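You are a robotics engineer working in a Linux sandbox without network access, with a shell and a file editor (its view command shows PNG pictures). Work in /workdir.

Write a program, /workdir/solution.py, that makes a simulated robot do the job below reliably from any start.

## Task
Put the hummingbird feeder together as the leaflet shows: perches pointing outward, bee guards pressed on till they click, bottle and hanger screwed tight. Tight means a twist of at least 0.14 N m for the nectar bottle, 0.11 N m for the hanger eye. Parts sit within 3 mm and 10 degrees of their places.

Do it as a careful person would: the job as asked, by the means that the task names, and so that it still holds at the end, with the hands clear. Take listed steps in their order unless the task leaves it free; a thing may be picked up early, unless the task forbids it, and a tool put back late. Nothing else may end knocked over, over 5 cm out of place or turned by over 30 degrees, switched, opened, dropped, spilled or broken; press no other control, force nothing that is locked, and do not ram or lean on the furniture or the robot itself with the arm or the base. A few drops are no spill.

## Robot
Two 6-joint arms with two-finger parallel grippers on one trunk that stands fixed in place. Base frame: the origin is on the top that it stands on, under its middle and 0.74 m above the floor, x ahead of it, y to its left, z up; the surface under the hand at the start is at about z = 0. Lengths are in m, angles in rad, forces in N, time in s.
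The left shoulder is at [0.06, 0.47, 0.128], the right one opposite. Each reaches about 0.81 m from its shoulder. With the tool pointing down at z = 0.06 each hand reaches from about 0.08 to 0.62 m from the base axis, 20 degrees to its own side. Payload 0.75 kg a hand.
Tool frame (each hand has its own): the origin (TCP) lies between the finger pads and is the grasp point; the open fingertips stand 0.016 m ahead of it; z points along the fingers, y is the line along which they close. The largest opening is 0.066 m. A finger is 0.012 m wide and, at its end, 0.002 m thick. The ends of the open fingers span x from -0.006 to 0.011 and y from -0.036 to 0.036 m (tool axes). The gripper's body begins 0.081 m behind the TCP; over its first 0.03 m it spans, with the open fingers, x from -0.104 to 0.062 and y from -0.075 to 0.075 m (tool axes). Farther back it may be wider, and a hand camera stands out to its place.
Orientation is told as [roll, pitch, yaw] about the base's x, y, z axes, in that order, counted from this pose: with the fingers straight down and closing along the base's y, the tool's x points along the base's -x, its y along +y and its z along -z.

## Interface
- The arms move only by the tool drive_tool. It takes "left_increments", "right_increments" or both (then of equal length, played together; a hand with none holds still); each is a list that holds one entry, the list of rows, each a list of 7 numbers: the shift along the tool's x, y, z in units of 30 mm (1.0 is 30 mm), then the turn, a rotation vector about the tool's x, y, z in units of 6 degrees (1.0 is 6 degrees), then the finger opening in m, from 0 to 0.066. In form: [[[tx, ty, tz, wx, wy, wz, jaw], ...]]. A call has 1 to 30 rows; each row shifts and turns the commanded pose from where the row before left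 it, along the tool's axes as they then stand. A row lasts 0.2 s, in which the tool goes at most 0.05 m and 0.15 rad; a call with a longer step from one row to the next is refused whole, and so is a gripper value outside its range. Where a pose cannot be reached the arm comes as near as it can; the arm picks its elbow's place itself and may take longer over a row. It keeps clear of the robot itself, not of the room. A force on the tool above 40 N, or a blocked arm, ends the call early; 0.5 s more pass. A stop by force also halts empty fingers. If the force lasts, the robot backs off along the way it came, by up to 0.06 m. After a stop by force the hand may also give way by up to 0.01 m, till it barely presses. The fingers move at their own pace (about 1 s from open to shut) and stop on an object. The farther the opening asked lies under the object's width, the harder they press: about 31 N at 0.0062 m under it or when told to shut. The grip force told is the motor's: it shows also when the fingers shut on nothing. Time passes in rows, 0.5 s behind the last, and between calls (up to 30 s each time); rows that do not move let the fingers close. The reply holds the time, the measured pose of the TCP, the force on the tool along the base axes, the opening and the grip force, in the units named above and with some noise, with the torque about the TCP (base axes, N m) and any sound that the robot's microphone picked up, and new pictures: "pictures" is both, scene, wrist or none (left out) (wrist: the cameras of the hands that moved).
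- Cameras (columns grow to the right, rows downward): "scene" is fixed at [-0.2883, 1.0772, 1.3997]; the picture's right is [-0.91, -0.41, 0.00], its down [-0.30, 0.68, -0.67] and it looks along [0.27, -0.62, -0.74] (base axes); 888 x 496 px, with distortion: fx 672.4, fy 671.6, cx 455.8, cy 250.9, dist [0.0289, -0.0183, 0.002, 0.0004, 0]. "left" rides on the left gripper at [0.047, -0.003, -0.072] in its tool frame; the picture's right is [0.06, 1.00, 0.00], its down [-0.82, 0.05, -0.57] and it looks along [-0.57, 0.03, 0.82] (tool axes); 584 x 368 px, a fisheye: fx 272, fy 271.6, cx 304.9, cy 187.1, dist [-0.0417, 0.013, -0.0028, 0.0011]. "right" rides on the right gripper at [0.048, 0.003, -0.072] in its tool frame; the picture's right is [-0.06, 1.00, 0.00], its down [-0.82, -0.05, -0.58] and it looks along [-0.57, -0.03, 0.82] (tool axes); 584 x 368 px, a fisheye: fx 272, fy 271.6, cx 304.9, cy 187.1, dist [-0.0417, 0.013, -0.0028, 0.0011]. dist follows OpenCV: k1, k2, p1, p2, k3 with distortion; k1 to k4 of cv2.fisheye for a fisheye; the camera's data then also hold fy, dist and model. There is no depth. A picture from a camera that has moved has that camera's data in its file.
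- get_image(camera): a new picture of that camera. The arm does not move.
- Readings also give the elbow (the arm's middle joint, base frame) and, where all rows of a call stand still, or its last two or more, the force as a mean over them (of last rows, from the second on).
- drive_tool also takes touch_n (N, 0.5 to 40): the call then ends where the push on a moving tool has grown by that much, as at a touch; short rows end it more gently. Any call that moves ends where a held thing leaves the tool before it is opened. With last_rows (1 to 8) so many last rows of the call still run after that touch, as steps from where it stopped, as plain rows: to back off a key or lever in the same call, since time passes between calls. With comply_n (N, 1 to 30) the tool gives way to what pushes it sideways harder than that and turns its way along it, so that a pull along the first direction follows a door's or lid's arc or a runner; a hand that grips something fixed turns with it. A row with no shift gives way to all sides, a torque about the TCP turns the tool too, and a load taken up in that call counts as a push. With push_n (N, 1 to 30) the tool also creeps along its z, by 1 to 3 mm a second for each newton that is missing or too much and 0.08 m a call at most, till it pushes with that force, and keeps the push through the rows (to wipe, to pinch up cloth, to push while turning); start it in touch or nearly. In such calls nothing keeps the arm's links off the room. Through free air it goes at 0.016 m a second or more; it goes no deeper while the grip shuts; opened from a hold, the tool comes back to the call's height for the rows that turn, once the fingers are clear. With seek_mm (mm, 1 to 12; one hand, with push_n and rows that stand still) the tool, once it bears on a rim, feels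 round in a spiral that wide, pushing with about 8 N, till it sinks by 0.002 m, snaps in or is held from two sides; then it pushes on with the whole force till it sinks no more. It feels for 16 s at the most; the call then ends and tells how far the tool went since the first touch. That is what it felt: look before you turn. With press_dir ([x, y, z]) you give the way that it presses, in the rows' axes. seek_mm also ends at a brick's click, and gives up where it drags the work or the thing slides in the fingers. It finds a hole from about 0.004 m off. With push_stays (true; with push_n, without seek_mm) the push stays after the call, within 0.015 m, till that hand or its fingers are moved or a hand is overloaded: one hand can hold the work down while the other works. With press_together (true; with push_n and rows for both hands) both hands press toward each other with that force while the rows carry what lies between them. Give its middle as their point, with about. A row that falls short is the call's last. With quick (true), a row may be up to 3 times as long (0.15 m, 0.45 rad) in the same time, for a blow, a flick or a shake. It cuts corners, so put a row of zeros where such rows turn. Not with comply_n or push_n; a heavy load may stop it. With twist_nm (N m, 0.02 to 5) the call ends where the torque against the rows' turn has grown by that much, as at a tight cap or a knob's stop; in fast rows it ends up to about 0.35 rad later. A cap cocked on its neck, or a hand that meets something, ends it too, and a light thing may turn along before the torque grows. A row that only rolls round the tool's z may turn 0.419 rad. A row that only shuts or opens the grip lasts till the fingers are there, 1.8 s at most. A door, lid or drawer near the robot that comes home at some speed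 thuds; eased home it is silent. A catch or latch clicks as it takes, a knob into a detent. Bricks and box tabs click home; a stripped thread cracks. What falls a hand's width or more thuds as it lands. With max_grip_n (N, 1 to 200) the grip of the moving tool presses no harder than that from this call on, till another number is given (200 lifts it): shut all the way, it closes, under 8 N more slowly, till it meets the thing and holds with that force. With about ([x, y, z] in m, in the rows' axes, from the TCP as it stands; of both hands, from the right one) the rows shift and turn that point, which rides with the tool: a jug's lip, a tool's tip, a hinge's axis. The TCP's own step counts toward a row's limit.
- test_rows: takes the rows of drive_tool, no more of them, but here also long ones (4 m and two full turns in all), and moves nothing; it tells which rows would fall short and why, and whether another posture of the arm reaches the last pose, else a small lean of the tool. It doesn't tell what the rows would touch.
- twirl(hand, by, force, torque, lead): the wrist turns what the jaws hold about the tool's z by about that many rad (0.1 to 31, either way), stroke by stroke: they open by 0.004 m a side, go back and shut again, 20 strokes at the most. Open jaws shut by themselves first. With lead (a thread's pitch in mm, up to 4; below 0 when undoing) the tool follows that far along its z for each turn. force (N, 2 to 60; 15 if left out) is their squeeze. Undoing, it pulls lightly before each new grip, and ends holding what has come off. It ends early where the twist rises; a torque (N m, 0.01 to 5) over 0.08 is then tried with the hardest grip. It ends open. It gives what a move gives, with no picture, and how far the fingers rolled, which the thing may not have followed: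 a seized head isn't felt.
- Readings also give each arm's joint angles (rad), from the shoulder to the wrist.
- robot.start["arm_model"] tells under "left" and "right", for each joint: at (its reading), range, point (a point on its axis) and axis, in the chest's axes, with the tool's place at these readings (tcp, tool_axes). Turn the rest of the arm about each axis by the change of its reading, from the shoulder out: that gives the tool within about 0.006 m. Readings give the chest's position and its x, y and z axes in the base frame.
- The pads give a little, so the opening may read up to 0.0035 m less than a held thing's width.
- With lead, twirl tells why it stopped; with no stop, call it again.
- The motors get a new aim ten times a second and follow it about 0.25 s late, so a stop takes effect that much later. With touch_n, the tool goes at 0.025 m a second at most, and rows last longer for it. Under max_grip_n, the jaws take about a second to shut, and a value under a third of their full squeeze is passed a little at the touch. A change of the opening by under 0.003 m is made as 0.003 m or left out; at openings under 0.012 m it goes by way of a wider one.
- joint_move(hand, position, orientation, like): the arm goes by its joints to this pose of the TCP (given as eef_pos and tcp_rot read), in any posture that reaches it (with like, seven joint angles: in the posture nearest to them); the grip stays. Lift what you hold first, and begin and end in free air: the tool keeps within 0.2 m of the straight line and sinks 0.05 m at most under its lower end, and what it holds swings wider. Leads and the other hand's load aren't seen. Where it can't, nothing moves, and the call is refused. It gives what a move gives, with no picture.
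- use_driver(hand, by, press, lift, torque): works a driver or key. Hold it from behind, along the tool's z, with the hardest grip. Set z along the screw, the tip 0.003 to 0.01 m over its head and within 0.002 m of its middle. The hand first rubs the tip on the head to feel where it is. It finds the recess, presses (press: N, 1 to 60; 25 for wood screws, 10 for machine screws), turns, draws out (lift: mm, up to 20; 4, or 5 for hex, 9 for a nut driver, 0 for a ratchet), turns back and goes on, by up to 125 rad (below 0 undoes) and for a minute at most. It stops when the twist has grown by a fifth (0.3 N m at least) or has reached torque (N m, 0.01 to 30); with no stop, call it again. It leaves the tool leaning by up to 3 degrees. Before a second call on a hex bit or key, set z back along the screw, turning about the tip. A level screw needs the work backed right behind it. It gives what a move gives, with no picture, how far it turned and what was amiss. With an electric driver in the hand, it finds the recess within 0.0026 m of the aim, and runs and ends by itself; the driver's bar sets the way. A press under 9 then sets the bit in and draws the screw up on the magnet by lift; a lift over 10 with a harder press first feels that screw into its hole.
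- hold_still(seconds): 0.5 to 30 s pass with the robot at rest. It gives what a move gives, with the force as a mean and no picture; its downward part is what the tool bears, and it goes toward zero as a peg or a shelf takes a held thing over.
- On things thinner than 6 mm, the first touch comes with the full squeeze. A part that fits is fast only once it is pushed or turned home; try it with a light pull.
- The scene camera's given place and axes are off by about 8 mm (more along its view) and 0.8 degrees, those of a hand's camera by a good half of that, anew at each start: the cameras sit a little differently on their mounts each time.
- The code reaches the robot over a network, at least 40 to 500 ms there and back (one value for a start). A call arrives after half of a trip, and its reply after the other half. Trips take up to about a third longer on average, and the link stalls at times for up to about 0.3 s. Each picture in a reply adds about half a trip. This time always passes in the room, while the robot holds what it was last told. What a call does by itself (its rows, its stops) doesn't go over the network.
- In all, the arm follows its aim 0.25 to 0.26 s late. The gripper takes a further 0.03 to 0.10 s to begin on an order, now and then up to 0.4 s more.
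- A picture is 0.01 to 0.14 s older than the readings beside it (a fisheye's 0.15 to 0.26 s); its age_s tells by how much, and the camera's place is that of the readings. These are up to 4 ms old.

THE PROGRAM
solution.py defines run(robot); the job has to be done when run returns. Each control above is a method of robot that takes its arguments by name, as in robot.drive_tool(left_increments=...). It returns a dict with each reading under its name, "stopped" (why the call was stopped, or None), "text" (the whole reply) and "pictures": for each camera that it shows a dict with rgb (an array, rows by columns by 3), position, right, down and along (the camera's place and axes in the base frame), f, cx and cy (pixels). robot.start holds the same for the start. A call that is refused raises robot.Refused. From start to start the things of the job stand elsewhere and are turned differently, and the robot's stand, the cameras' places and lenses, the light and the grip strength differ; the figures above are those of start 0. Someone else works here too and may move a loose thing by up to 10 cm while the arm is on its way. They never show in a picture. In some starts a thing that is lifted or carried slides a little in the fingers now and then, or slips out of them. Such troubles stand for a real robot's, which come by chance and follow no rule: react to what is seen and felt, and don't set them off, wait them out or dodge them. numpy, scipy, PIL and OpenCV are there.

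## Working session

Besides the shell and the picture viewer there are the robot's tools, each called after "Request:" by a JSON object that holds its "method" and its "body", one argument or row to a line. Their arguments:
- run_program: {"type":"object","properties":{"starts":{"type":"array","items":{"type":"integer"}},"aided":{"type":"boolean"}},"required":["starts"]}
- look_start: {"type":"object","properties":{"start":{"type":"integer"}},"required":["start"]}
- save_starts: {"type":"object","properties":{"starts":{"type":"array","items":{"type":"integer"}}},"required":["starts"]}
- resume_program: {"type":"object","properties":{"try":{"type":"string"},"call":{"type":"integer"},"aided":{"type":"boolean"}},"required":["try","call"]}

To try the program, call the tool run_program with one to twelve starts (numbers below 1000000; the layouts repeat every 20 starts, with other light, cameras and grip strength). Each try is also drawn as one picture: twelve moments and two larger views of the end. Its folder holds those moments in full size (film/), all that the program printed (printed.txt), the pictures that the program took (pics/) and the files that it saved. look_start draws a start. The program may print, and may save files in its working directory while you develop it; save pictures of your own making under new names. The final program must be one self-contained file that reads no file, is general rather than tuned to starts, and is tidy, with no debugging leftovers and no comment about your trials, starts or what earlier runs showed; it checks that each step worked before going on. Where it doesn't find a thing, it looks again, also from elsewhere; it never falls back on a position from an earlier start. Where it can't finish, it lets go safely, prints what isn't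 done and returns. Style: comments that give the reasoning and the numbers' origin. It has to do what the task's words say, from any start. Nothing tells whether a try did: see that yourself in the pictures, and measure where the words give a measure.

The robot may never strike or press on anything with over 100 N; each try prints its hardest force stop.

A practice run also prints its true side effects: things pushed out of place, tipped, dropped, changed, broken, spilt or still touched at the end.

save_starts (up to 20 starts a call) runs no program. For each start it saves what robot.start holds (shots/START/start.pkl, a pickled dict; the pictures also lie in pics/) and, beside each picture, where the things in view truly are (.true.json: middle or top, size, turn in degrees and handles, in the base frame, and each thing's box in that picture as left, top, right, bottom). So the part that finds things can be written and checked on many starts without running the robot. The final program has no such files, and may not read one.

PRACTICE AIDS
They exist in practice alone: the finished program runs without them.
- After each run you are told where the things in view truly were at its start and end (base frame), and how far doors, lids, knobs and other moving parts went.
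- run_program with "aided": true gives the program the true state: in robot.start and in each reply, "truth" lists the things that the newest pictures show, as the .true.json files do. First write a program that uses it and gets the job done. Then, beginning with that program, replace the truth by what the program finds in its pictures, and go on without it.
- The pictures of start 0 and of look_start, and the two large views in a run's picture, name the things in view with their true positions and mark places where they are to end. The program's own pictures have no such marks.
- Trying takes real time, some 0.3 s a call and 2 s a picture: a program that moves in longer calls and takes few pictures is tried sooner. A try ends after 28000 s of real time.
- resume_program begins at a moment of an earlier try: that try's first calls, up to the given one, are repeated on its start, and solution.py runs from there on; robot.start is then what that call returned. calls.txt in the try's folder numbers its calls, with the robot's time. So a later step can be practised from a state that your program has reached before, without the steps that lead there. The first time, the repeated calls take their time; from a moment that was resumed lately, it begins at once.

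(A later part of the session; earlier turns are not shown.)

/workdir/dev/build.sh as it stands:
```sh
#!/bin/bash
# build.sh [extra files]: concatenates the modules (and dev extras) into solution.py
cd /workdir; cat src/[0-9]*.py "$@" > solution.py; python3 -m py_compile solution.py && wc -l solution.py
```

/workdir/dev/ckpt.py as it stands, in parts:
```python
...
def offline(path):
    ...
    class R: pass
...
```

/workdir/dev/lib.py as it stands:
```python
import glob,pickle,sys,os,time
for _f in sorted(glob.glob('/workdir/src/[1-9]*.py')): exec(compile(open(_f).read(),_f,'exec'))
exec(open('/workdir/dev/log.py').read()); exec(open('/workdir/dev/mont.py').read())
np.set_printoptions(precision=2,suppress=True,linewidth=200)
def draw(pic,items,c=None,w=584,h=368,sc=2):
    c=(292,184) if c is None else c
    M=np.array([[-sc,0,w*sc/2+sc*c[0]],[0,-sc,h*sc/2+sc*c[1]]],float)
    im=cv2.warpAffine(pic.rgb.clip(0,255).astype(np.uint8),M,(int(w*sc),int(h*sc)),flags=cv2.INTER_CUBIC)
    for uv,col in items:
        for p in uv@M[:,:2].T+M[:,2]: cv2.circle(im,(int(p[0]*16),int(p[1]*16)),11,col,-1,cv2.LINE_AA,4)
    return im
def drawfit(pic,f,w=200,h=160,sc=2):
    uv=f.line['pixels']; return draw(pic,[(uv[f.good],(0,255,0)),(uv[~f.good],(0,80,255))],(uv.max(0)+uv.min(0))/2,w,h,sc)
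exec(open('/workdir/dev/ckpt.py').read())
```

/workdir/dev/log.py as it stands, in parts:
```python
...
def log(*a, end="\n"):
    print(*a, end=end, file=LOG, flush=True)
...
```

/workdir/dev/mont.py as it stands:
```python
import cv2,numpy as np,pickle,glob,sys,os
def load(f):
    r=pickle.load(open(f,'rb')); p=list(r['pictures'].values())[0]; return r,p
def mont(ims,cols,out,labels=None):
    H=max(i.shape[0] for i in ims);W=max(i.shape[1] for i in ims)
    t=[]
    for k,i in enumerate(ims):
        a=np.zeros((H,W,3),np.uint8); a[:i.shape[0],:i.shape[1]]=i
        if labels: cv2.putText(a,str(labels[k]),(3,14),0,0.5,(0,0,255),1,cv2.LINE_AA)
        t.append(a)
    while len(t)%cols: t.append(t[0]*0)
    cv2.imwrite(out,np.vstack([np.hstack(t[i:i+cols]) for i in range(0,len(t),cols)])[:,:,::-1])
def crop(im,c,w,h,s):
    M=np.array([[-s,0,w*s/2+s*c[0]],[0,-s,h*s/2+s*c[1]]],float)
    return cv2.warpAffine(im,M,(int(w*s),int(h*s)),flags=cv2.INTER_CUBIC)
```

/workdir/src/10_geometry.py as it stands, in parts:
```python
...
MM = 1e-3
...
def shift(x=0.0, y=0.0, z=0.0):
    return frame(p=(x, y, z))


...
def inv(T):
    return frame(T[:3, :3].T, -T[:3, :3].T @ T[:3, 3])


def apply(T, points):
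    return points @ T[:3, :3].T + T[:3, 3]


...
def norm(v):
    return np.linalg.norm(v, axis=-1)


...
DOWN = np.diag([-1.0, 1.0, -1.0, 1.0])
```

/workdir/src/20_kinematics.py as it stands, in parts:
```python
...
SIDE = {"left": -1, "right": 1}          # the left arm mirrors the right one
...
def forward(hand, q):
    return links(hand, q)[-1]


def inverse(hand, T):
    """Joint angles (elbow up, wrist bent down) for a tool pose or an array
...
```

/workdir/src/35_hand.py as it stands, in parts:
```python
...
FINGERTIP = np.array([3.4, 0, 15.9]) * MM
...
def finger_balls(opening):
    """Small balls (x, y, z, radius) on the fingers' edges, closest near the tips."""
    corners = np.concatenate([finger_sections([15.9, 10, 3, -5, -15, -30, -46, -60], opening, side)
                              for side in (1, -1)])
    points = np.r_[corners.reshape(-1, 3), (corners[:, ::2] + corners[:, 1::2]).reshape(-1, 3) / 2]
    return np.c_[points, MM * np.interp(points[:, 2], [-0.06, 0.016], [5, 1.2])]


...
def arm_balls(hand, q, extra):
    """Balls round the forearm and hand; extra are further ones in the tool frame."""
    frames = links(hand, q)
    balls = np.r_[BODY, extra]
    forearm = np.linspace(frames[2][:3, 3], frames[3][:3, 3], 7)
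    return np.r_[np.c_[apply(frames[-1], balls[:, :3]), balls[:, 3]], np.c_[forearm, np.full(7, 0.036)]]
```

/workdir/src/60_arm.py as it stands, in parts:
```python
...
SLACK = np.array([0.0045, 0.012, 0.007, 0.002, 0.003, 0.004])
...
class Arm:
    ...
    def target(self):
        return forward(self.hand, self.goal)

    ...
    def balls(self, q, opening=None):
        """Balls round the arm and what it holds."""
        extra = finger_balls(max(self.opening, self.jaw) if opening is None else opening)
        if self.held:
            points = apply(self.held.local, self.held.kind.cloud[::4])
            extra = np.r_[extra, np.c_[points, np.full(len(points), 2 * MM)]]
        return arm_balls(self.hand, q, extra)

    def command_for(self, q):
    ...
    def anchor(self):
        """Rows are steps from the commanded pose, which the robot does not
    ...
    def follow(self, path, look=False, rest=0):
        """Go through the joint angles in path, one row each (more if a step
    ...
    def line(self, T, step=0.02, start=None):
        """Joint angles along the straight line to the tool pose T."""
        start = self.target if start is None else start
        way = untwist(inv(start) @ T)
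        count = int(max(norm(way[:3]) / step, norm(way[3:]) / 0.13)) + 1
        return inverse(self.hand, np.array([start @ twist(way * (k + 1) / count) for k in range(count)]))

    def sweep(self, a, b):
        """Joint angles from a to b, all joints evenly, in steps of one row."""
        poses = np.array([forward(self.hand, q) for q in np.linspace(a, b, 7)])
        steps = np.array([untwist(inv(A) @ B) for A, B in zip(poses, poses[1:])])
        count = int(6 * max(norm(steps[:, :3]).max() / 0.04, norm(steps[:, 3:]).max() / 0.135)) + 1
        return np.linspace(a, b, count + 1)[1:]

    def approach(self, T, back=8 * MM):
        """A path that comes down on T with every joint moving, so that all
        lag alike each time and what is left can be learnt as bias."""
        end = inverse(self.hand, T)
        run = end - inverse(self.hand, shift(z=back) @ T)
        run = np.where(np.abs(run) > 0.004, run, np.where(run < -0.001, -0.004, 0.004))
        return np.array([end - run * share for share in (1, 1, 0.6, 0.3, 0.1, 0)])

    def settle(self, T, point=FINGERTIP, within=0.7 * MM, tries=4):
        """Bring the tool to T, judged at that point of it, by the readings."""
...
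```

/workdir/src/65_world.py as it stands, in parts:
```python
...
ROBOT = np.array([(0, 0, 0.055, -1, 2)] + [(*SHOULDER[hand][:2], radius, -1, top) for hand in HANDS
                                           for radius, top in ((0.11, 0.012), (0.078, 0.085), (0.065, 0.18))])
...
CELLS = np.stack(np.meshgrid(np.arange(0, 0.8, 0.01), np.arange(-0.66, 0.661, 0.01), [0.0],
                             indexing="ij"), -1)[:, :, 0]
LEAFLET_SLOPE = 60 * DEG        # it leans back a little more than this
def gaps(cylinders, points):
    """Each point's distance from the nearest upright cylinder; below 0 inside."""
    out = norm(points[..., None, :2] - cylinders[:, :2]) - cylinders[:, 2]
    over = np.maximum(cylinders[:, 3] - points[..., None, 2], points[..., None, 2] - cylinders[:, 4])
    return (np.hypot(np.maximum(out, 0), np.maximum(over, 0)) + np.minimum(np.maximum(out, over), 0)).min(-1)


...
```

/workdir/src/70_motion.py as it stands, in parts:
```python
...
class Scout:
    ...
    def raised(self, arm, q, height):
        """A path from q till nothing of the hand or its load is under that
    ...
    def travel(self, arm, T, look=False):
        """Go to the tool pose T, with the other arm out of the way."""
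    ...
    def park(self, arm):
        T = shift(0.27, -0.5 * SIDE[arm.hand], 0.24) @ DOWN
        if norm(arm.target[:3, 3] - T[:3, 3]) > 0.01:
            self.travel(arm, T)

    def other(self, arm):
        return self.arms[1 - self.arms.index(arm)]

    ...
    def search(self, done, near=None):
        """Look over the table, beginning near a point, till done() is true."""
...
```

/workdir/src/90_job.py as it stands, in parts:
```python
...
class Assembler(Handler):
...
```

```bash
cd /workdir && cat > dev/why.py <<'EOF'
def parts(s,arm,q):
    b=arm.balls(q); P,R=b[:,:3],b[:,3]; w=s.world
    foot=np.interp(P[:,1],CELLS[0,:,1],w.leaflet); o=s.other(arm); ob=arm_balls(o.hand,o.q,finger_balls(o.opening)[::4])
    d=dict(floor=(P[:,2]-R).min(),mast=(gaps(ROBOT[:1],P)-R).min(),feet=(gaps(ROBOT[1:],P)-R).min(),leaf=((foot-P[:,0])*np.sin(LEAFLET_SLOPE)+P[:,2]*np.cos(LEAFLET_SLOPE)-R).min(),other=((norm(P[:,None]-ob[:,:3])-ob[:,3]).min(1)-.01-R).min())
    for t in w.things:
        if t.parent is not arm: d[t.kind.name]=min(d.get(t.kind.name,9),(gaps(t.kind.hull,apply(inv(t.pose),P))-R).min())
    k=min(d,key=d.get); return '%s %.0f'%(k,d[k]*1e3)
def explain(s,arm,end):
    print(arm.hand,'from',arm.goal,parts(s,arm,arm.goal),'to',end,parts(s,arm,end),forward(arm.hand,end)[:3,3])
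    for h in (s.height,.17,.25):
        up,down=s.raised(arm,arm.goal,h),s.raised(arm,end,h)[::-1]
        worst=lambda path:min((parts(s,arm,q) for q in path),key=lambda x:float(x.split()[-1]))
        print('  h',h,'up',worst(up),'down',worst(down),'sweep',worst(arm.sweep(up[-1],down[0])))
EOF
cat > /tmp/t.py <<'EOF'
exec(open('/workdir/dev/lib.py').read()); exec(open('/workdir/dev/why.py').read())
class Stop(Exception): pass
for f in ['20/t016','27/t020','29/t080','24/t006','24/t502',sorted(glob.glob('runs/019_start23/t*.pkl'),key=os.path.getmtime)[-1][14:-4],sorted(glob.glob('runs/019_start25/t*.pkl'),key=os.path.getmtime)[-1][14:-4]]:
    s=offline('/workdir/runs/019_start%s.pkl'%f); print('==',f,s.calibration.places[-1:], s.world.leaflet.min())
    for a in s.arms:
        print(' ',a.hand,a.goal,a.target[:3,3],parts(s,a,a.goal), a.held and a.held.kind.name)
    for a in s.arms:
        T=shift(0.27,-0.5*SIDE[a.hand],0.24)@DOWN
        if norm(a.target[:3,3]-T[:3,3])>.01: explain(s,a,inverse(a.hand,T))
EOF
python3 /tmp/t.py
```

```text
== 20/t016 [array([ 0.2 , -0.14,  1.27])] 9.0
  left [-0.14 -0.49  2.   -0.    1.63 -0.14] [0.27 0.5  0.24] feet 142 None
  right [ 2.14  0.25  1.8  -0.57  1.53  2.3 ] [-0.03 -0.13  0.11] mast 21 None
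right from [ 2.14  0.25  1.8  -0.57  1.53  2.3 ] mast 21 to [-0.14 -0.49  2.    0.    1.63 -0.14] feet 142 [ 0.27 -0.5   0.24]
  h 0.12 up mast 21 down feet 142 sweep mast -18
  h 0.17 up mast 21 down feet 142 sweep mast -16
  h 0.25 up mast 21 down feet 142 sweep mast -16
== 27/t020 [array([0.2 , 0.03, 0.08])] 9.0
  left [-0.14 -0.49  2.   -0.    1.63 -0.14] [0.27 0.5  0.24] feet 142 None
  right [ 1.93 -0.18  2.14 -0.77  1.01  1.51] [ 0.05 -0.12  0.17] mast 20 None
right from [ 1.93 -0.18  2.14 -0.77  1.01  1.51] mast 20 to [-0.14 -0.49  2.    0.    1.63 -0.14] feet 142 [ 0.27 -0.5   0.24]
  h 0.12 up mast 20 down feet 142 sweep mast 21
  h 0.17 up mast 20 down feet 142 sweep mast 22
  h 0.25 up mast 20 down feet 142 sweep mast 23
== 29/t080 [array([0.42, 0.01, 0.15])] 0.035
  left [-0.14 -0.49  2.    0.    1.63 -0.14] [0.27 0.5  0.24] feet 142 None
  right [-0.14 -0.49  2.    0.    1.63 -0.14] [ 0.27 -0.5   0.24] leaf -101 None
== 24/t006 [] 9.0
  left [ 1.02 -0.02  2.17  0.86  0.66 -1.43] [0.19 0.09 0.11] floor 93 None
  right [-0.14 -0.49  2.    0.    1.63 -0.14] [ 0.27 -0.5   0.24] feet 142 None
left from [ 1.02 -0.02  2.17  0.86  0.66 -1.43] floor 93 to [-0.14 -0.49  2.   -0.    1.63 -0.14] feet 142 [0.27 0.5  0.24]
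  h 0.12 up floor 93 down feet 142 sweep floor 125
  h 0.17 up floor 93 down feet 142 sweep mast 136
  h 0.25 up floor 93 down feet 142 sweep mast 139
== 24/t502 [array([ 0.21, -0.01,  0.78])] -0.005
  left [-0.14 -0.49  2.   -0.    1.63 -0.14] [0.27 0.5  0.24] leaf -180 None
  right [1.11 0.69 1.16 0.18 1.82 0.31] [ 0.22 -0.07  0.07] basin 12 bee guard
right from [1.11 0.69 1.16 0.18 1.82 0.31] basin 12 to [-0.14 -0.49  2.    0.    1.63 -0.14] feet 141 [ 0.27 -0.5   0.24]
  h 0.075 up basin 12 down feet 141 sweep flower 56
  h 0.17 up basin 12 down feet 141 sweep feet 141
  h 0.25 up basin 12 down feet 141 sweep mast 141
== 23/t1154 [array([0.23, 0.  , 0.78])] 0.065
  left [-0.14 -0.49  2.    0.    1.63 -0.14] [0.27 0.5  0.24] feet 142 None
  right [-0.14 -0.49  2.    0.    1.63 -0.14] [ 0.27 -0.5   0.24] leaf -75 None
== 25/t1191 [array([ 0.22, -0.01,  2.37])] -0.005
  left [-0.81  0.38  1.37  0.58  1.59  1.24] [0.44 0.71 0.17] floor 155 None
  right [-0.14 -0.49  2.   -0.    1.63 -0.14] [ 0.27 -0.5   0.24] feet 142 None
left from [-0.81  0.38  1.37  0.58  1.59  1.24] floor 155 to [-0.14 -0.49  2.   -0.    1.63 -0.14] leaf -180 [0.27 0.5  0.24]
  h 0.075 up floor 155 down leaf -180 sweep leaf -266
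  h 0.17 up leaf 28 down leaf -180 sweep leaf -262
  h 0.25 up leaf 28 down leaf -180 sweep leaf -235
```

```bash
cd /workdir && grep -v "^SAVED\|^search" runs/019_start21/log.txt | sed -n '/STEP add_guard 546/,/STEP add_guard 828/p' | cut -c1-150 | grep -v "held\|see basin" | head -70; grep -v "^SAVED\|^search" runs/019_start21/log.txt | sed -n '/STEP add_moat/,/TROUBLE no way/p' | cut -c1-150 | tail -22
```

```text
STEP add_guard 546.3
hover bee guard right cost 0.1 q [ 0.43  0.31  1.69 -0.    1.14 -0.4 ] True 48
  at grip share 0.94 off [ 0.759 -0.467  1.488] lag [0.299 0.479 1.043] z 1.1 49
  grip 0.014 32.6
  line up [-5.448  0.776 19.543]
  line up [-0.445  0.964  9.532]
  line up [-0.573  1.7    7.717]
  line up [2.879 1.545 3.306]
  line up [-0.703  1.534  9.195]
  line up [-0.152  0.068  9.871]
  down [-0.293 -0.547 -0.066] [0.2, -0.6, 2.2]
  down [-0.269 -0.529 -1.02 ] [1.1, 2.2, 2.6]
  press 6 [-0.285 -0.771 -7.727] [0.5, 4.6, 5.4]
  press 11 [ 0.219 -0.541 -7.82 ] [0.3, 1.5, 10.6]
  press 16 [ 0.3   -0.308 -7.596] [-2.4, -8.4, 14.8]
  press 21 [ 0.431  0.043 -7.734] [-2.0, -3.7, 21.2]
  press 25 [ 0.431  0.043 -7.734] [-4.4, -13.0, 24.4]
  press 29 [ 0.431  0.043 -7.734] [-3.1, -9.8, 29.8]
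  press 33 [ 0.497  0.218 -7.803] [-0.7, -2.0, 35.8]
  seated bee guard share 0.95 0.94 n 35 [ 0.247  0.531 -0.455] [ 1.5 -2.1  1.4] 64
STEP press_guard 655.0
  press 6 [-1.02   0.752  0.646] [1.0, 1.2, 10.5]
   text: 674.5 heard: snap
  press 11 [-1.332  0.007 -1.309] [0.7, -0.1, 15.4]
STEP add_guard 677.0
hover bee guard right cost 0.7 q [ 0.42  0.85  0.78 -0.04  1.35  0.22] True 66
  at grip share 0.91 off [0.634 0.829 1.588] lag [ 1.235 -0.496  2.307] z 2.0 67
  grip 0.014 33.1
  line up [-1.513  1.012 20.064]
  line up [ 0.575 -0.369  8.836]
  line up [ 0.317 -2.774 11.061]
  line up [1.268 0.271 9.097]
  line up [-4.393 -0.192  7.842]
  line up [ 1.969 -0.097  9.572]
  down [0.233 0.171 1.766] [0.8, 0.5, 3.3]
  down [ 0.065 -0.291 -0.877] [-0.2, 2.7, 2.3]
  press 6 [-0.195 -0.517 -0.697] [1.0, 2.0, 7.9]
  press 11 [-0.365 -0.943 -1.31 ] [0.5, -0.9, 13.7]
  press 16 [-0.437 -1.123 -1.355] [0.7, 1.0, 15.6]
  press 21 [-0.581 -1.485 -1.446] [2.2, 6.2, 20.8]
  press 25 [-0.646 -2.117 -2.098] [4.4, 9.0, 24.7]
  press 29 [-0.646 -2.117 -2.098] [3.8, 11.3, 29.2]
  press 33 [-1.315 -1.877 -2.106] [4.1, 8.0, 28.3]
  seated bee guard share 0.84 0.58 n 27 [-0.178 -0.018  1.315] [ 1.  -3.8 -1.8] 82
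STEP press_guard 805.8
  press 6 [-0.472  0.161 -0.053] [0.3, 2.6, 9.7]
   text: 825.8 heard: snap
  press 11 [-0.445  0.096 -1.024] [0.4, 1.2, 13.3]
STEP add_guard 828.2
  see nectar bottle share 0.80 0.86 n 70 tries 1 z 32.6 tilt [ 6. -3.] d [-0.4  0.2  0.6] 194
  line up [-11.18   27.621  49.717]
  held share 0.80 0.97 n 133 d [-0.015 -0.005 -0.008] [-0.  -0.   0.1] 195
  line up [ 0.137 -0.541 36.753]
  held share 0.80 0.97 n 133 d [-0.001  0.005 -0.008] [0.  0.  0.2] 196
  line up [ 0.711 -1.941 35.993]
  held share 0.80 0.98 n 133 d [-0.007 -0.003 -0.006] [ 0. -0.  0.] 197
  line up [-0.42  -0.464 36.218]
  down [-0.856 -2.338 27.279] [0.6, -0.6, -2.6]
  down [-1.048  0.296 -1.455] [3.4, 10.3, 3.7]
  see basin share 0.81 0.61 n 70 tries 1 z -3.0 tilt [1. 1.] d [ 0.3 -1.4 -3. ] 198
  seated ant moat share 0.50 0.59 n 77 [-0.144  0.279  0.361] [-5.9  0.3  1.7] 199
TROUBLE the ant moat is not on its seat 1691.7
review right True [197.83  -24.29    0.876] 200
  seated bee guard share 0.78 0.75 n 7 [ 0.424  0.531 -0.553] [ 0.7 -0.6  1.1] 201
  off its seat bee guard
  seated bee guard share 0.78 0.75 n 7 [-0.623 -0.053 -0.797] [ 0.6  0.8 -0.2] 202
  seated ant moat share 0.91 0.96 n 111 [-1.273  1.68  -1.765] [-0.3 -0.2  0.2] 203
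review left True [197.457 -24.783   0.257] 204
  seated bee guard share 0.82 0.92 n 9 [-0.364 -0.002 -0.876] [-0.7  2.2  0.9] 205
STEP press_guard 1706.0
TROUBLE no way to press a bee guard 1706.0
```

```bash
cd /workdir && cat > dev/lineup.py <<'EOF'
import re,sys,glob,numpy as np
for d in sorted(glob.glob('runs/%s_*'%sys.argv[1])):
    out=[];cur=None;hand=''
    for l in open(d+'/log.txt'):
        if l.startswith('STEP'): step=l.split()[1][4:6]
        if l.startswith('hover'): hand='L' if ' left ' in l else 'R'
        m=re.search(r'line up \[(.*)\]',l)
        if m:
            v=np.array(m.group(1).split(),float)
            if cur is None: cur=[]; out.append((step+hand,cur))
            else: cur.append('%.1f'%np.hypot(*v[:2]))
        if l.startswith(('  down','STEP','TROUBLE')): cur=None
        if 'BLOCKED' in l: out[-1][1].append('X')
    print(d[-2:],' '.join('%s:%s'%(a,','.join(b)) for a,b in out)[:760])
EOF
python3 dev/lineup.py 019
```

```text
20 
21 flL:0.8,0.3 flL:0.5,0.2 flL:1.4,0.1 flR:0.2 guR:1.1,1.8,3.3,1.7,0.2 guR:0.7,2.8,1.3,4.4,2.0 guR:0.5,0.1 guR:0.6,1.4,0.9,0.9,0.7 peL:1.2,0.9,0.5 peL:0.5,0.3 peL:0.7,0.1,X peL:0.7,1.4,0.9,1.6,0.9 peL:0.6,0.5 boR:0.9,0.3 moR:0.6,2.1,0.6
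22 flL:2.3,1.0,1.3,0.7 flL:1.5,0.1 flL:1.1,0.3 flL:1.6,0.3 guR:0.8,0.6,0.8,1.2,0.3 guR:1.2,0.6,0.1 guR:1.6 guR:0.9,0.5 guR:0.9,1.0,0.8,1.0,0.8 peL:1.0,0.6,0.9,1.0,0.1,X peL:0.8,0.5,X peL:0.7,1.0,0.1,X peL:0.2,X peL:0.1,X peL:0.5,1.4,2.0,1.0,0.3,X peL:0.8,1.6,0.1,X peL:1.1,0.4 peL:0.4 peL:1.1,0.3 peL:1.2,0.6,1.8,2.6,2.4
23 flL:0.6,0.7,0.2 flL:0.7,1.0,0.5 flL:0.4 flL:0.7,3.1,0.8,1.4,1.3 guR:1.1,0.6,1.0,1.9,0.7 guR:0.1 guR:0.5,0.7,0.4 guR:0.1 peL:0.8,0.3,X peL:1.2,0.8,1.3,1.3,0.6 peL:0.4 peL:0.8,0.3 peL:1.9,1.9,3.4,2.3,5.3,X peL:3.4,6.4,4.8,5.7,6.1,X peL:5.2,6.4,6.6,6.0,5.1,X peL:6.0,5.5,4.9,4.9,6.3,X peL:6.2,6.4,3.7,7.7,5.3,X peL:7.1,5.1,5.3,6.9,7.1,X peL:6.4,5.7,6.7,5.8,6.7,X
24 flL:1.3,1.6,0.3 flL:1.7,0.3 flL:1.5,2.2,1.2,0.1 flR:1.5,0.5 guR:2.3,1.0,0.6 guR:0.8,1.1,1.1,1.8,2.0,X guR:4.3,7.0,3.3,0.9,1.5,X guR:3.0,2.2,8.7,0.7,X guR:5.9,7.5,1.3,7.6,3.5,X guR:2.6,2.5,2.5,2.4,2.3,X guR:1.4,0.8,0.7,0.7,X guR:1.1,0.6,0.6,X
25 flL:0.9,1.2,0.6 flL:0.4,0.8,1.5,0.9,1.1 flR:1.0,0.7,0.8,0.6 flL:0.4 guR:0.7,0.7,0.6 guR:0.4,X guR:2.1,3.9,4.7,3.8,3.1,X guR:2.9,3.2,0.9,3.6,2.7 guR:2.6,1.9,4.0,2.8,1.7,X guR:2.9,2.8 guR:0.5,0.3 guR:0.3 peL:0.9,0.7,0.6 peL:1.0,0.5 peL:1.7,0.7,0.9,1.3,1.2 peL:1.1,0.7,2.3,0.8,0.8 boR:0.4 moR:1.0,0.7,0.4 eyR:0.8,0.5
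26 flL:0.8,2.8,1.8,0.8,0.9 flL:1.1,0.5 flL:1.0,0.6,1.1,0.6 flR:1.2,1.1,0.5 guR:0.9,1.3,0.1 guR:1.2,0.9,0.6 guR:1.3,1.0,1.4,3.5,0.9 guR:0.6,0.1 peL:0.5,0.9,0.3 peL:1.1,0.3 peL:1.6,2.4,0.4 peL:3.3,5.1,2.8,3.5,3.0,X peL:2.5,1.9,1.7,3.2,2.3,X peL:4.7,5.3,4.4,2.8,4.8,X peL:4.0,3.8,4.6,3.0,3.8,X peL:2.8,3.3,0.4,X peL:3.0,3.1,4.2,3.4,3.6,X peL:3.9,5.5,3.7,5.1,4.6,X peL:1.6,3.5,1.1,0.8,1.2,X peL:2.8,1.9,1.4,2.4,2.2 boR:2.8,2.5,5.8,4.9,5.0
27 
28 flL:1.2,0.8,1.5,2.7,0.4 flL:0.4 flL:0.6,0.8,2.2,1.0,0.7 flL:0.8,0.8,0.6 guR:0.7,1.9,0.8,0.1 guL:2.7,1.1,0.4 guL:2.7,2.5,1.2,0.6 guR:0.7,0.4 peL:0.6,0.8,1.4,1.3,0.1,X peL:2.0,1.1,1.4,0.9,1.2 peL:0.8,0.6,0.4,X peL:1.7,0.4,X peL:1.9,0.1,X peL:0.9,2.0,0.3,X peL:3.2,2.0,1.0,1.3,4.1,X peL:0.8,0.8,1.1,1.1,0.8,X peL:2.6,3.0,1.3,0.8,3.3,X
29 
```

```bash
cd /workdir && grep -v "^SAVED\|^search" runs/019_start28/log.txt | sed -n '/STEP add_perch 1441/,/BLOCKED/p' | cut -c1-140 | head -32;  grep -v "^SAVED\|^search" runs/019_start28/log.txt | sed -n '/STEP add_perch 1441/,$p' | grep -B1 BLOCKED | grep down
```

```text
STEP add_perch 1441.4
hover perch left cost 0.2 q [ 0.84  0.2   1.87 -0.    1.07  0.59] True 155
  at grip share 0.98 off [ 0.021 -0.016 -1.199] lag [-0.055  0.197 -0.967] z 1.0 156
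  grip 0.0129 29.1
  held share 0.99 0.62 n 175 d [0.055 0.096 0.003] [ 0.  -0.3  0.4] 157
  held share 0.78 0.61 n 136 d [ 0.069  0.016 -0.008] [ 0.1 -0.7 -0.3] 158
  see basin share 0.86 0.72 n 38 tries 1 z 0.2 tilt [2. 0.] d [-0.5 -1.2  0.4] 159
  line up [-1.995 -0.717 31.388]
  held share 0.77 0.90 n 143 d [ 0.191 -0.068 -0.895] [ 0.2 -3.4 -0. ] 160
  see basin share 0.97 0.78 n 35 tries 1 z -0.0 tilt [4. 2.] d [ 0.1  0.1 -0.2] 161
  line up [-0.009 -0.793 16.308]
  held share 0.76 0.79 n 141 d [ 0.146 -0.033 -0.484] [ 0.1 -1.5 -0. ] 162
  see basin share 0.95 0.72 n 36 tries 1 z -0.0 tilt [3. 1.] d [-0.5 -0.1 -0. ] 163
  line up [-0.559 -0.177 17.358]
  held share 0.78 0.69 n 146 d [ 0.175  0.015 -0.525] [-0.  -1.3 -0.2] 164
  see basin share 0.97 0.68 n 33 tries 1 z 0.1 tilt [3. 1.] d [-0.1 -0.2  0.2] 165
  line up [ 0.405  0.161 16.82 ]
  down [-0.997  1.523  5.755] [-2.1, 8.8, 0.8]
  down [-0.778 -0.756  3.546] [-1.0, -0.7, 14.1]
  BLOCKED
  down [-0.778 -0.756  3.546] [-1.0, -0.7, 14.1]
  down [ 0.184 -0.596  3.392] [-1.3, 4.1, 11.0]
  down [-0.464 -1.614  5.325] [-0.9, 1.2, 11.8]
  down [-0.081 -0.941  3.968] [-0.1, 1.4, 10.5]
  down [-0.632 -1.892  6.855] [-0.6, 3.4, 14.6]
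  down [ 0.148 -2.154  6.73 ] [0.5, -0.1, 13.8]
  down [-1.276 -1.197  5.976] [-1.1, 2.3, 15.7]
```

```bash
cd /workdir && cat dev/sm.py | head -20; python3 dev/sm.py 019_start28 0.9 4 400,250,780,640 157 160 164 $(grep -v "^SAVED" runs/019_start28/log.txt | grep "  held" | tail -1 | awk '{print $NF}') && echo ok
```

```text
import sys,glob,cv2,numpy as np
exec(open('/workdir/dev/mont.py').read())
# sm.py run scale cols crop(x0,y0,x1,y1|-) numbers...
run,sc,cols,cr=sys.argv[1],float(sys.argv[2]),int(sys.argv[3]),sys.argv[4]
ims=[];lab=[]
for n in sys.argv[5:]:
    r=run
    if ':' in n: r,n=n.split(':')
    f=glob.glob(f'/workdir/runs/{r}/snaps/{int(n):03d}_*')[0]; im=cv2.imread(f)[...,::-1]
    if cr!='-': x0,y0,x1,y1=map(int,cr.split(',')); im=im[y0:y1,x0:x1]
    ims.append(cv2.resize(im,None,fx=sc,fy=sc,interpolation=cv2.INTER_AREA if sc<1 else cv2.INTER_CUBIC)); lab.append(r[-6:]+' '+f.split('/')[-1][:-4])
mont(ims,cols,'/workdir/pics/a.png',lab)
ok
```

View /workdir/pics/a.png

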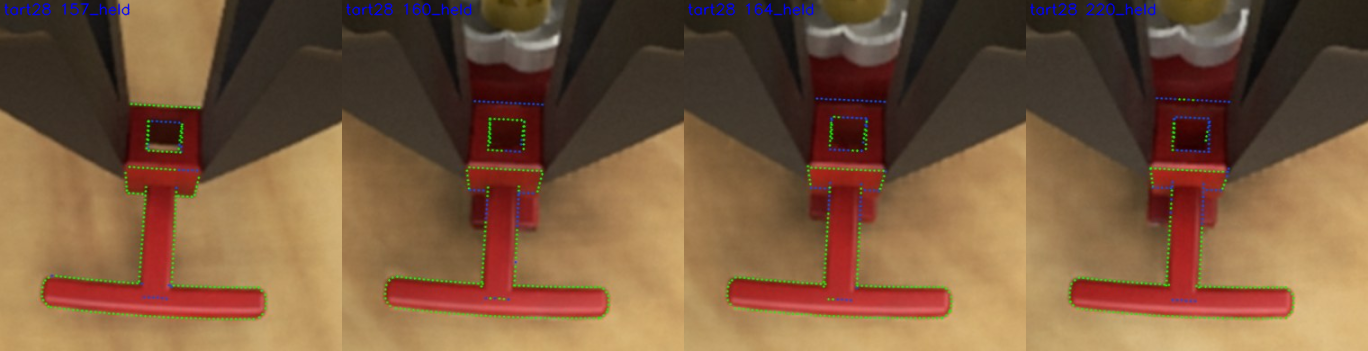

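```bash
cd /workdir
cat > dev/e4.py <<'EOF'

def run(robot):
    s = Assembler(robot); data = []
    for a in s.arms: a.anchor()
    s.park(s.arms[0]); arm = s.arms[1]
    def rec(tag): data.append((tag, arm.reply["time_s"], arm.goal.copy(), arm.command_for(arm.goal), arm.read.copy(), arm.bias.copy(), arm.way.copy(), np.array(arm.reply["right_eef_pos"])))
    slack = SLACK.copy()
    for n, q in enumerate(([1.11, 0.69, 1.16, 0.18, 1.82, 0.31], [1.25, 0.42, 1.6, 0, 1.12, -1.5])):
        T = shift(z=0.1) @ forward("right", np.array(q)); T[2, 3] = 0.13
        s.travel(arm, T); q = arm.goal.copy(); rec("arrive%d" % n)
        SLACK[:] = 0
        unit = np.array([1.5, 2.5, 2, 1.5, 1.5, 1.5]) * 1e-3
        for k in list(range(0, 9)) + list(range(8, -9, -1)) + list(range(-8, 9)):
            arm.follow([q + k * unit], rest=1); rec("step%d" % n)
        SLACK[:] = slack
        for k in range(3):
            arm.follow(arm.line(shift(z=8 * MM) @ T, 0.01)); rec("up%d" % n)
            for _ in range(4):
                arm.follow(arm.approach(T), rest=3); rec("try%d" % n)
                arm.bias = np.clip(arm.bias + 0.7 * (arm.goal - arm.q), -0.03, 0.03)
            arm.bias -= 0.7 * (arm.goal - arm.q)
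            arm.follow([], rest=5); rec("wait%d" % n)
    pickle.dump(data, open("servo.pkl", "wb"))
EOF
dev/build.sh dev/log.py dev/ckpt.py dev/e4.py
```

```text
2213 solution.py
```

Request:
{"method": "run_program", "body": {
  "starts": [21,24],
  "aided": true
}}

```text
start 21: the program ran to its end; ended at 174 s after 127 calls; force stops 0; side effects: none; picture: runs/020_start21/film.png
truly, at the start (base frame, m): feeder basin middle [0.363, 0.059, 0.023], turned -4.0 degrees; feeder flower middle [0.348, 0.358, 0.005], turned -146.0 degrees; feeder perch middle [0.474, 0.23, 0.007], turned -147.0 degrees; feeder flower middle [0.27, 0.231, 0.005], turned 33.0 degrees; feeder perch middle [0.221, 0.419, 0.007], turned 115.0 degrees; feeder flower middle [0.409, -0.114, 0.005], turned -7.0 degrees; feeder perch middle [0.591, 0.309, 0.007], turned -138.0 degrees; feeder flower middle [0.218, 0.128, 0.005], turned -43.0 degrees; feeder perch middle [0.506, 0.088, 0.007], turned 71.0 degrees; ant moat middle [0.406, -0.187, 0.012], turned -69.0 degrees; bee guard middle [0.445, -0.301, 0.008], turned -177.0 degrees; bee guard middle [0.471, -0.086, 0.008], turned -141.0 degrees; bee guard middle [0.327, -0.079, 0.008], turned 33.0 degrees; bee guard middle [0.608, -0.238, 0.008], turned -133.0 degrees; nectar bottle middle [0.271, -0.229, 0.028], turned -97.0 degrees; hanger eye middle [0.507, -0.381, 0.007], turned -149.0 degrees
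truly, at the end (base frame, m): feeder basin middle [0.363, 0.059, 0.023], turned -4.0 degrees; feeder flower middle [0.348, 0.358, 0.005], turned -146.0 degrees; feeder perch middle [0.474, 0.23, 0.007], turned -147.0 degrees; feeder flower middle [0.27, 0.231, 0.005], turned 33.0 degrees; feeder perch middle [0.221, 0.419, 0.007], turned 115.0 degrees; feeder flower middle [0.409, -0.114, 0.005], turned -7.0 degrees; feeder perch middle [0.591, 0.309, 0.007], turned -138.0 degrees; feeder flower middle [0.218, 0.128, 0.005], turned -43.0 degrees; feeder perch middle [0.506, 0.088, 0.007], turned 71.0 degrees; ant moat middle [0.406, -0.187, 0.012], turned -69.0 degrees; bee guard middle [0.445, -0.301, 0.008], turned -177.0 degrees; bee guard middle [0.471, -0.086, 0.008], turned -141.0 degrees; bee guard middle [0.327, -0.079, 0.008], turned 33.0 degrees; bee guard middle [0.608, -0.238, 0.008], turned -133.0 degrees; nectar bottle middle [0.271, -0.229, 0.028], turned -97.0 degrees; hanger eye middle [0.507, -0.381, 0.007], turned -149.0 degrees

start 24: the program ran to its end; ended at 191 s after 127 calls; force stops 0; side effects: none; picture: runs/020_start24/film.png
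truly, at the start (base frame, m): feeder basin middle [0.112, -0.189, 0.023], turned 65.0 degrees; feeder flower middle [0.345, 0.203, 0.005], turned -76.0 degrees; feeder perch middle [0.346, 0.073, 0.007], turned -70.0 degrees; feeder flower middle [0.189, 0.003, 0.005], turned 180.0 degrees; feeder perch middle [0.152, 0.234, 0.007], turned 83.0 degrees; feeder flower middle [0.349, -0.04, 0.005], turned 13.0 degrees; feeder perch middle [0.416, -0.019, 0.007], turned 111.0 degrees; feeder flower middle [0.218, 0.214, 0.005], turned 23.0 degrees; feeder perch middle [0.116, 0.161, 0.007], turned -33.0 degrees; ant moat middle [0.387, -0.166, 0.012], turned -132.0 degrees; bee guard middle [0.429, -0.279, 0.008], turned 79.0 degrees; bee guard middle [0.269, -0.398, 0.008], turned -116.0 degrees; bee guard middle [0.493, -0.261, 0.008], turned 152.0 degrees; bee guard middle [0.313, -0.133, 0.008], turned 172.0 degrees; nectar bottle middle [0.442, -0.466, 0.028], turned 52.0 degrees; hanger eye middle [0.457, -0.35, 0.007], turned -37.0 degrees
truly, at the end (base frame, m): feeder basin middle [0.112, -0.189, 0.023], turned 65.0 degrees; feeder flower middle [0.345, 0.203, 0.005], turned -76.0 degrees; feeder perch middle [0.346, 0.073, 0.007], turned -70.0 degrees; feeder flower middle [0.189, 0.003, 0.005], turned 180.0 degrees; feeder perch middle [0.152, 0.234, 0.007], turned 83.0 degrees; feeder flower middle [0.349, -0.04, 0.005], turned 13.0 degrees; feeder perch middle [0.416, -0.019, 0.007], turned 111.0 degrees; feeder flower middle [0.218, 0.214, 0.005], turned 23.0 degrees; feeder perch middle [0.116, 0.161, 0.007], turned -33.0 degrees; ant moat middle [0.387, -0.166, 0.012], turned -132.0 degrees; bee guard middle [0.429, -0.279, 0.008], turned 79.0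 degrees; bee guard middle [0.269, -0.398, 0.008], turned -116.0 degrees; bee guard middle [0.493, -0.261, 0.008], turned 152.0 degrees; bee guard middle [0.313, -0.133, 0.008], turned 172.0 degrees; nectar bottle middle [0.442, -0.466, 0.028], turned 52.0 degrees; hanger eye middle [0.457, -0.35, 0.007], turned -37.0 degrees
```

```bash
cd /workdir && cat > /tmp/t.py <<'EOF'
import pickle,numpy as np
np.set_printoptions(precision=0,suppress=True,linewidth=220)
for st,n in ((21,0),(24,1)):
    D=pickle.load(open(f'runs/020_start{st}/servo.pkl','rb'))
    S=[d for d in D if d[0]=='step%d'%n]; q0=S[0][2]
    print('start',st,'posture',n,'(rows: read-q0 in mrad per step; command goes 0..+8..-8..+8 units)')
    for j in range(5): print(j,' '.join('%d'%round((d[4][j]-q0[j])*1e3) for d in S))
    for d in [d for d in D if d[0] in('try%d'%n,'wait%d'%n,'arrive%d'%n)][:11]: print('  ',d[0],'err',(d[4]-d[2])*1e3,'bias',d[5]*1e3,'way',d[6])
EOF
python3 /tmp/t.py
```

```text
start 21 posture 0 (rows: read-q0 in mrad per step; command goes 0..+8..-8..+8 units)
0 0 0 0 0 2 2 4 7 7 7 7 7 7 7 7 5 5 4 4 0 0 0 -2 -3 -5 -7 -7 -7 -7 -7 -7 -7 -7 -5 -3 -3 -2 0 2 2 4 7 9
1 1 1 1 1 1 1 5 8 8 8 8 8 8 8 7 7 7 7 7 7 5 5 0 0 -2 -6 -6 -6 -6 -6 -6 -6 -6 -6 -6 -6 -6 -6 -2 -2 5 5 8
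2 1 1 1 1 3 6 6 10 13 13 13 13 13 13 6 6 3 -1 -1 -3 -3 -4 -6 -4 -6 -11 -11 -11 -11 -11 -11 -8 -8 -6 1 1 1 6 8 8 8 8 13
3 -3 -3 -3 -3 -1 6 6 6 6 6 8 6 6 6 6 3 1 1 -3 -3 -6 -6 -8 -9 -11 -13 -13 -13 -13 -11 -11 -9 -8 -8 -6 1 1 1 1 1 4 6 6
4 1 1 3 8 5 3 6 6 5 5 6 6 5 6 8 8 3 6 1 3 -6 -2 -11 -9 -8 -15 -15 -11 -11 -8 -6 -6 -1 -2 -8 -1 3 -1 5 3 8 8 8
   arrive0 err [ 0. -2.  1. -3. -2. -4.] bias [0. 0. 0. 0. 0. 0.] way [ 1.  1.  1. -1. -1. -1.]
   try0 err [-2.  1. -1.  3. -2. -1.] bias [0. 0. 0. 0. 0. 0.] way [ 1.  1.  1. -1. -1. -1.]
   try0 err [ 0.  0.  4. -1. -1. -1.] bias [ 1. -1.  1. -2.  2.  1.] way [ 1.  1.  1. -1. -1. -1.]
   try0 err [ 0.  0.  1. -4. -2. -1.] bias [ 1. -1. -2. -2.  2.  1.] way [ 1.  1.  1. -1. -1. -1.]
   try0 err [ 0.  0.  1. -1. -2. -1.] bias [ 1. -1. -3.  1.  4.  2.] way [ 1.  1.  1. -1. -1. -1.]
   wait0 err [ 0.  0.  1. -1. -2. -1.] bias [ 1. -1. -3.  1.  4.  2.] way [ 1.  1.  1. -1. -1. -1.]
   try0 err [ 0.  1. -4.  1.  3.  4.] bias [ 1. -1. -3.  1.  4.  2.] way [ 1.  1.  1. -1. -1. -1.]
   try0 err [-2.  0.  1.  3. -1. -1.] bias [ 1. -2. -0. -0.  2. -1.] way [ 1.  1.  1. -1. -1. -1.]
   try0 err [ 0. -2. -1. -3. -1. -1.] bias [ 3. -2. -1. -2.  3. -1.] way [ 1.  1.  1. -1. -1. -1.]
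   try0 err [-2.  1. -4. -1.  5. -3.] bias [ 3. -0. -0. -1.  4. -0.] way [ 1.  1.  1. -1. -1. -1.]
   wait0 err [-2.  1. -4. -1.  5. -3.] bias [ 3. -0. -0. -1.  4. -0.] way [ 1.  1.  1. -1. -1. -1.]
start 24 posture 1 (rows: read-q0 in mrad per step; command goes 0..+8..-8..+8 units)
0 3 3 3 5 5 5 7 10 10 10 10 10 10 10 10 10 8 7 5 3 1 0 0 0 -6 -6 -6 -6 -6 -6 -6 -6 -6 -4 -2 0 5 5 5 5 8 8 10
1 -2 -2 -2 -2 -2 -2 -2 5 5 5 7 7 7 7 7 7 7 7 7 5 -2 -2 -4 -4 -11 -12 -12 -12 -12 -12 -12 -12 -12 -12 -12 -11 -9 -5 -4 -4 2 3 3
2 5 5 5 5 5 7 12 12 12 12 12 14 14 14 12 12 12 11 7 5 5 2 -3 -5 -5 -5 -5 -7 -7 -7 -7 -7 -7 -5 -3 -2 0 2 5 12 12 12 14
3 0 2 2 7 7 7 9 10 12 12 12 12 9 9 9 3 3 2 0 -2 -2 -3 -5 -7 -9 -10 -10 -10 -12 -10 -9 -9 -2 -2 -2 0 0 0 2 5 7 9 9
4 3 3 3 5 10 9 7 14 14 14 14 14 9 12 10 7 7 5 5 5 -2 0 0 0 -9 -11 -11 -12 -11 -7 -7 -5 -2 2 0 0 3 5 5 3 10 12 10
   arrive1 err [ 3. -2.  4.  0.  5. -1.] bias [ 5. -3. -2.  0.  6.  3.] way [-1.  1.  1.  1. -1. -1.]
   try1 err [ 3. -0.  2.  0. -0. -3.] bias [ 5. -3. -2.  0.  6.  3.] way [ 1.  1.  1.  1. -1.  1.]
   try1 err [-2. -2. -2.  0.  3. -3.] bias [ 3. -3. -3.  0.  6.  5.] way [ 1.  1.  1.  1. -1.  1.]
   try1 err [ 3. -0. -3.  2. -0.  1.] bias [ 4. -2. -2.  0.  4.  7.] way [ 1.  1.  1.  1. -1.  1.]
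   try1 err [ 0.  2.  0. -2.  2.  3.] bias [ 2. -2. -0. -1.  5.  6.] way [ 1.  1.  1.  1. -1.  1.]
   wait1 err [ 0.  2.  0. -2.  2.  3.] bias [ 2. -2. -0. -1.  5.  6.] way [ 1.  1.  1.  1. -1.  1.]
   try1 err [ 1. -2.  4. -3. -0.  4.] bias [ 2. -2. -0. -1.  5.  6.] way [ 1.  1.  1.  1. -1.  1.]
   try1 err [ 0.  2. -2.  2. -0.  1.] bias [ 1. -0. -4.  1.  5.  3.] way [ 1.  1.  1.  1. -1.  1.]
   try1 err [-2. -0.  2.  2. -2. -3.] bias [ 1. -2. -2. -0.  5.  3.] way [ 1.  1.  1.  1. -1.  1.]
   try1 err [ 0. -0.  0.  0.  2. -3.] bias [ 3. -2. -4. -2.  7.  5.] way [ 1.  1.  1.  1. -1.  1.]
   wait1 err [ 0. -0.  0.  0.  2. -3.] bias [ 3. -2. -4. -2.  7.  5.] way [ 1.  1.  1.  1. -1.  1.]
```

```bash
cd /workdir && cat > /tmp/t.py <<'EOF'
exec(open('/workdir/dev/lib.py').read())
np.set_printoptions(precision=1,suppress=True,linewidth=220)
for st in (21,24):
  D=pickle.load(open(f'runs/020_start{st}/servo.pkl','rb'))
  for n in (0,1):
    S=[d for d in D if d[0]=='try%d'%n]
    tip=lambda q:apply(forward('right',q),FINGERTIP)
    E=np.array([tip(d[4])-tip(d[2]) for d in S])*1e3
    raw=np.array([d[4]-d[2]-d[5] for d in S]); R=np.array([tip(d[2]+r)-tip(d[2]) for d,r in zip(S,raw)])*1e3
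    print(st,n,'err sd',E.std(0),'without bias: mean',R.mean(0),'sd',R.std(0),'joint sd',raw.std(0)*1e3, 'eef-vs-joints sd',np.array([d[7]-forward('right',d[4])[:3,3] for d in S]).std(0)*1e3)
    S=[d for d in D if d[0]=='step%d'%n]
    for a,b in ((5,9),(20,26),(37,43)): 
        r=np.array([d[4]-d[3] for d in S[a:b]])*1e3; print('    lag',r.mean(0),'sd',r.std(0))
EOF
python3 /tmp/t.py
```

```text
21 0 err sd [0.4 0.5 0.8] without bias: mean [ 1.1  0.1 -1.1] sd [0.5 0.4 0.8] joint sd [1.3 1.4 2.9 2.2 1.9 1.6] eef-vs-joints sd [0.2 0.2 0.3]
    lag [-4.8 10.5  3.2 -4.9 -6.1 -3.2] sd [0.7 1.  1.1 1.7 1.4 2.4]
    lag [ 5.4 35.1 12.8 -1.6 -1.4  4.7] sd [0.5 1.2 2.  0.5 2.7 1.1]
    lag [-4.3  8.8  5.  -6.3 -4.4 -3.8] sd [0.9 1.4 2.1 1.  1.7 1.4]
21 1 err sd [0.9 0.6 0.9] without bias: mean [ 0.3  0.2 -1.7] sd [1.  0.5 0.7] joint sd [2.  2.5 4.  2.  3.6 3. ] eef-vs-joints sd [0.2 0.2 0.2]
    lag [-6.3 11.1  3.3 -3.6 -2.7 -6.6] sd [0.6 1.2 1.9 1.7 3.4 1.1]
    lag [ 2.  31.2 18.  -2.8 -3.6  0.7] sd [1.2 0.6 1.1 1.9 1.6 1.1]
    lag [-4.9  8.5  5.6 -3.4 -4.2 -6.4] sd [1.1 2.2 2.6 1.5 2.6 1.3]
24 0 err sd [0.8 0.6 1.6] without bias: mean [ 1.2  0.4 -1.8] sd [0.7 0.4 1.2] joint sd [1.8 2.6 4.7 1.7 3.5 2.4] eef-vs-joints sd [0.2 0.2 0.2]
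    lag [-5.5 12.   2.9 -2.9 -3.9 -6. ] sd [1.1 2.2 1.7 0.9 1.8 1.3]
    lag [ 4.2 32.1 13.  -1.6 -2.6  2.2] sd [1.5 2.4 2.1 1.  2.4 1.1]
    lag [-4.3  8.6  2.6 -3.1 -4.1 -1.7] sd [1.  3.6 2.5 1.2 3.5 1.1]
24 1 err sd [0.7 0.8 0.9] without bias: mean [ 0.7 -0.4 -1.8] sd [0.6 0.7 0.7] joint sd [1.1 2.2 3.9 1.3 2.1 2.7] eef-vs-joints sd [0.3 0.2 0.2]
    lag [-6.7  6.6  7.  -2.8 -5.1 -7.8] sd [0.8 1.6 1.5 0.2 2.  0.7]
    lag [ 1.5 29.1 18.5 -0.2 -1.5 -2.6] sd [1.5 1.7 1.7 0.5 3.1 1.2]
    lag [-6.3  6.8  7.8 -5.5 -7.1 -0.6] sd [1.1 1.7 2.  1.  2.1 1.1]
```

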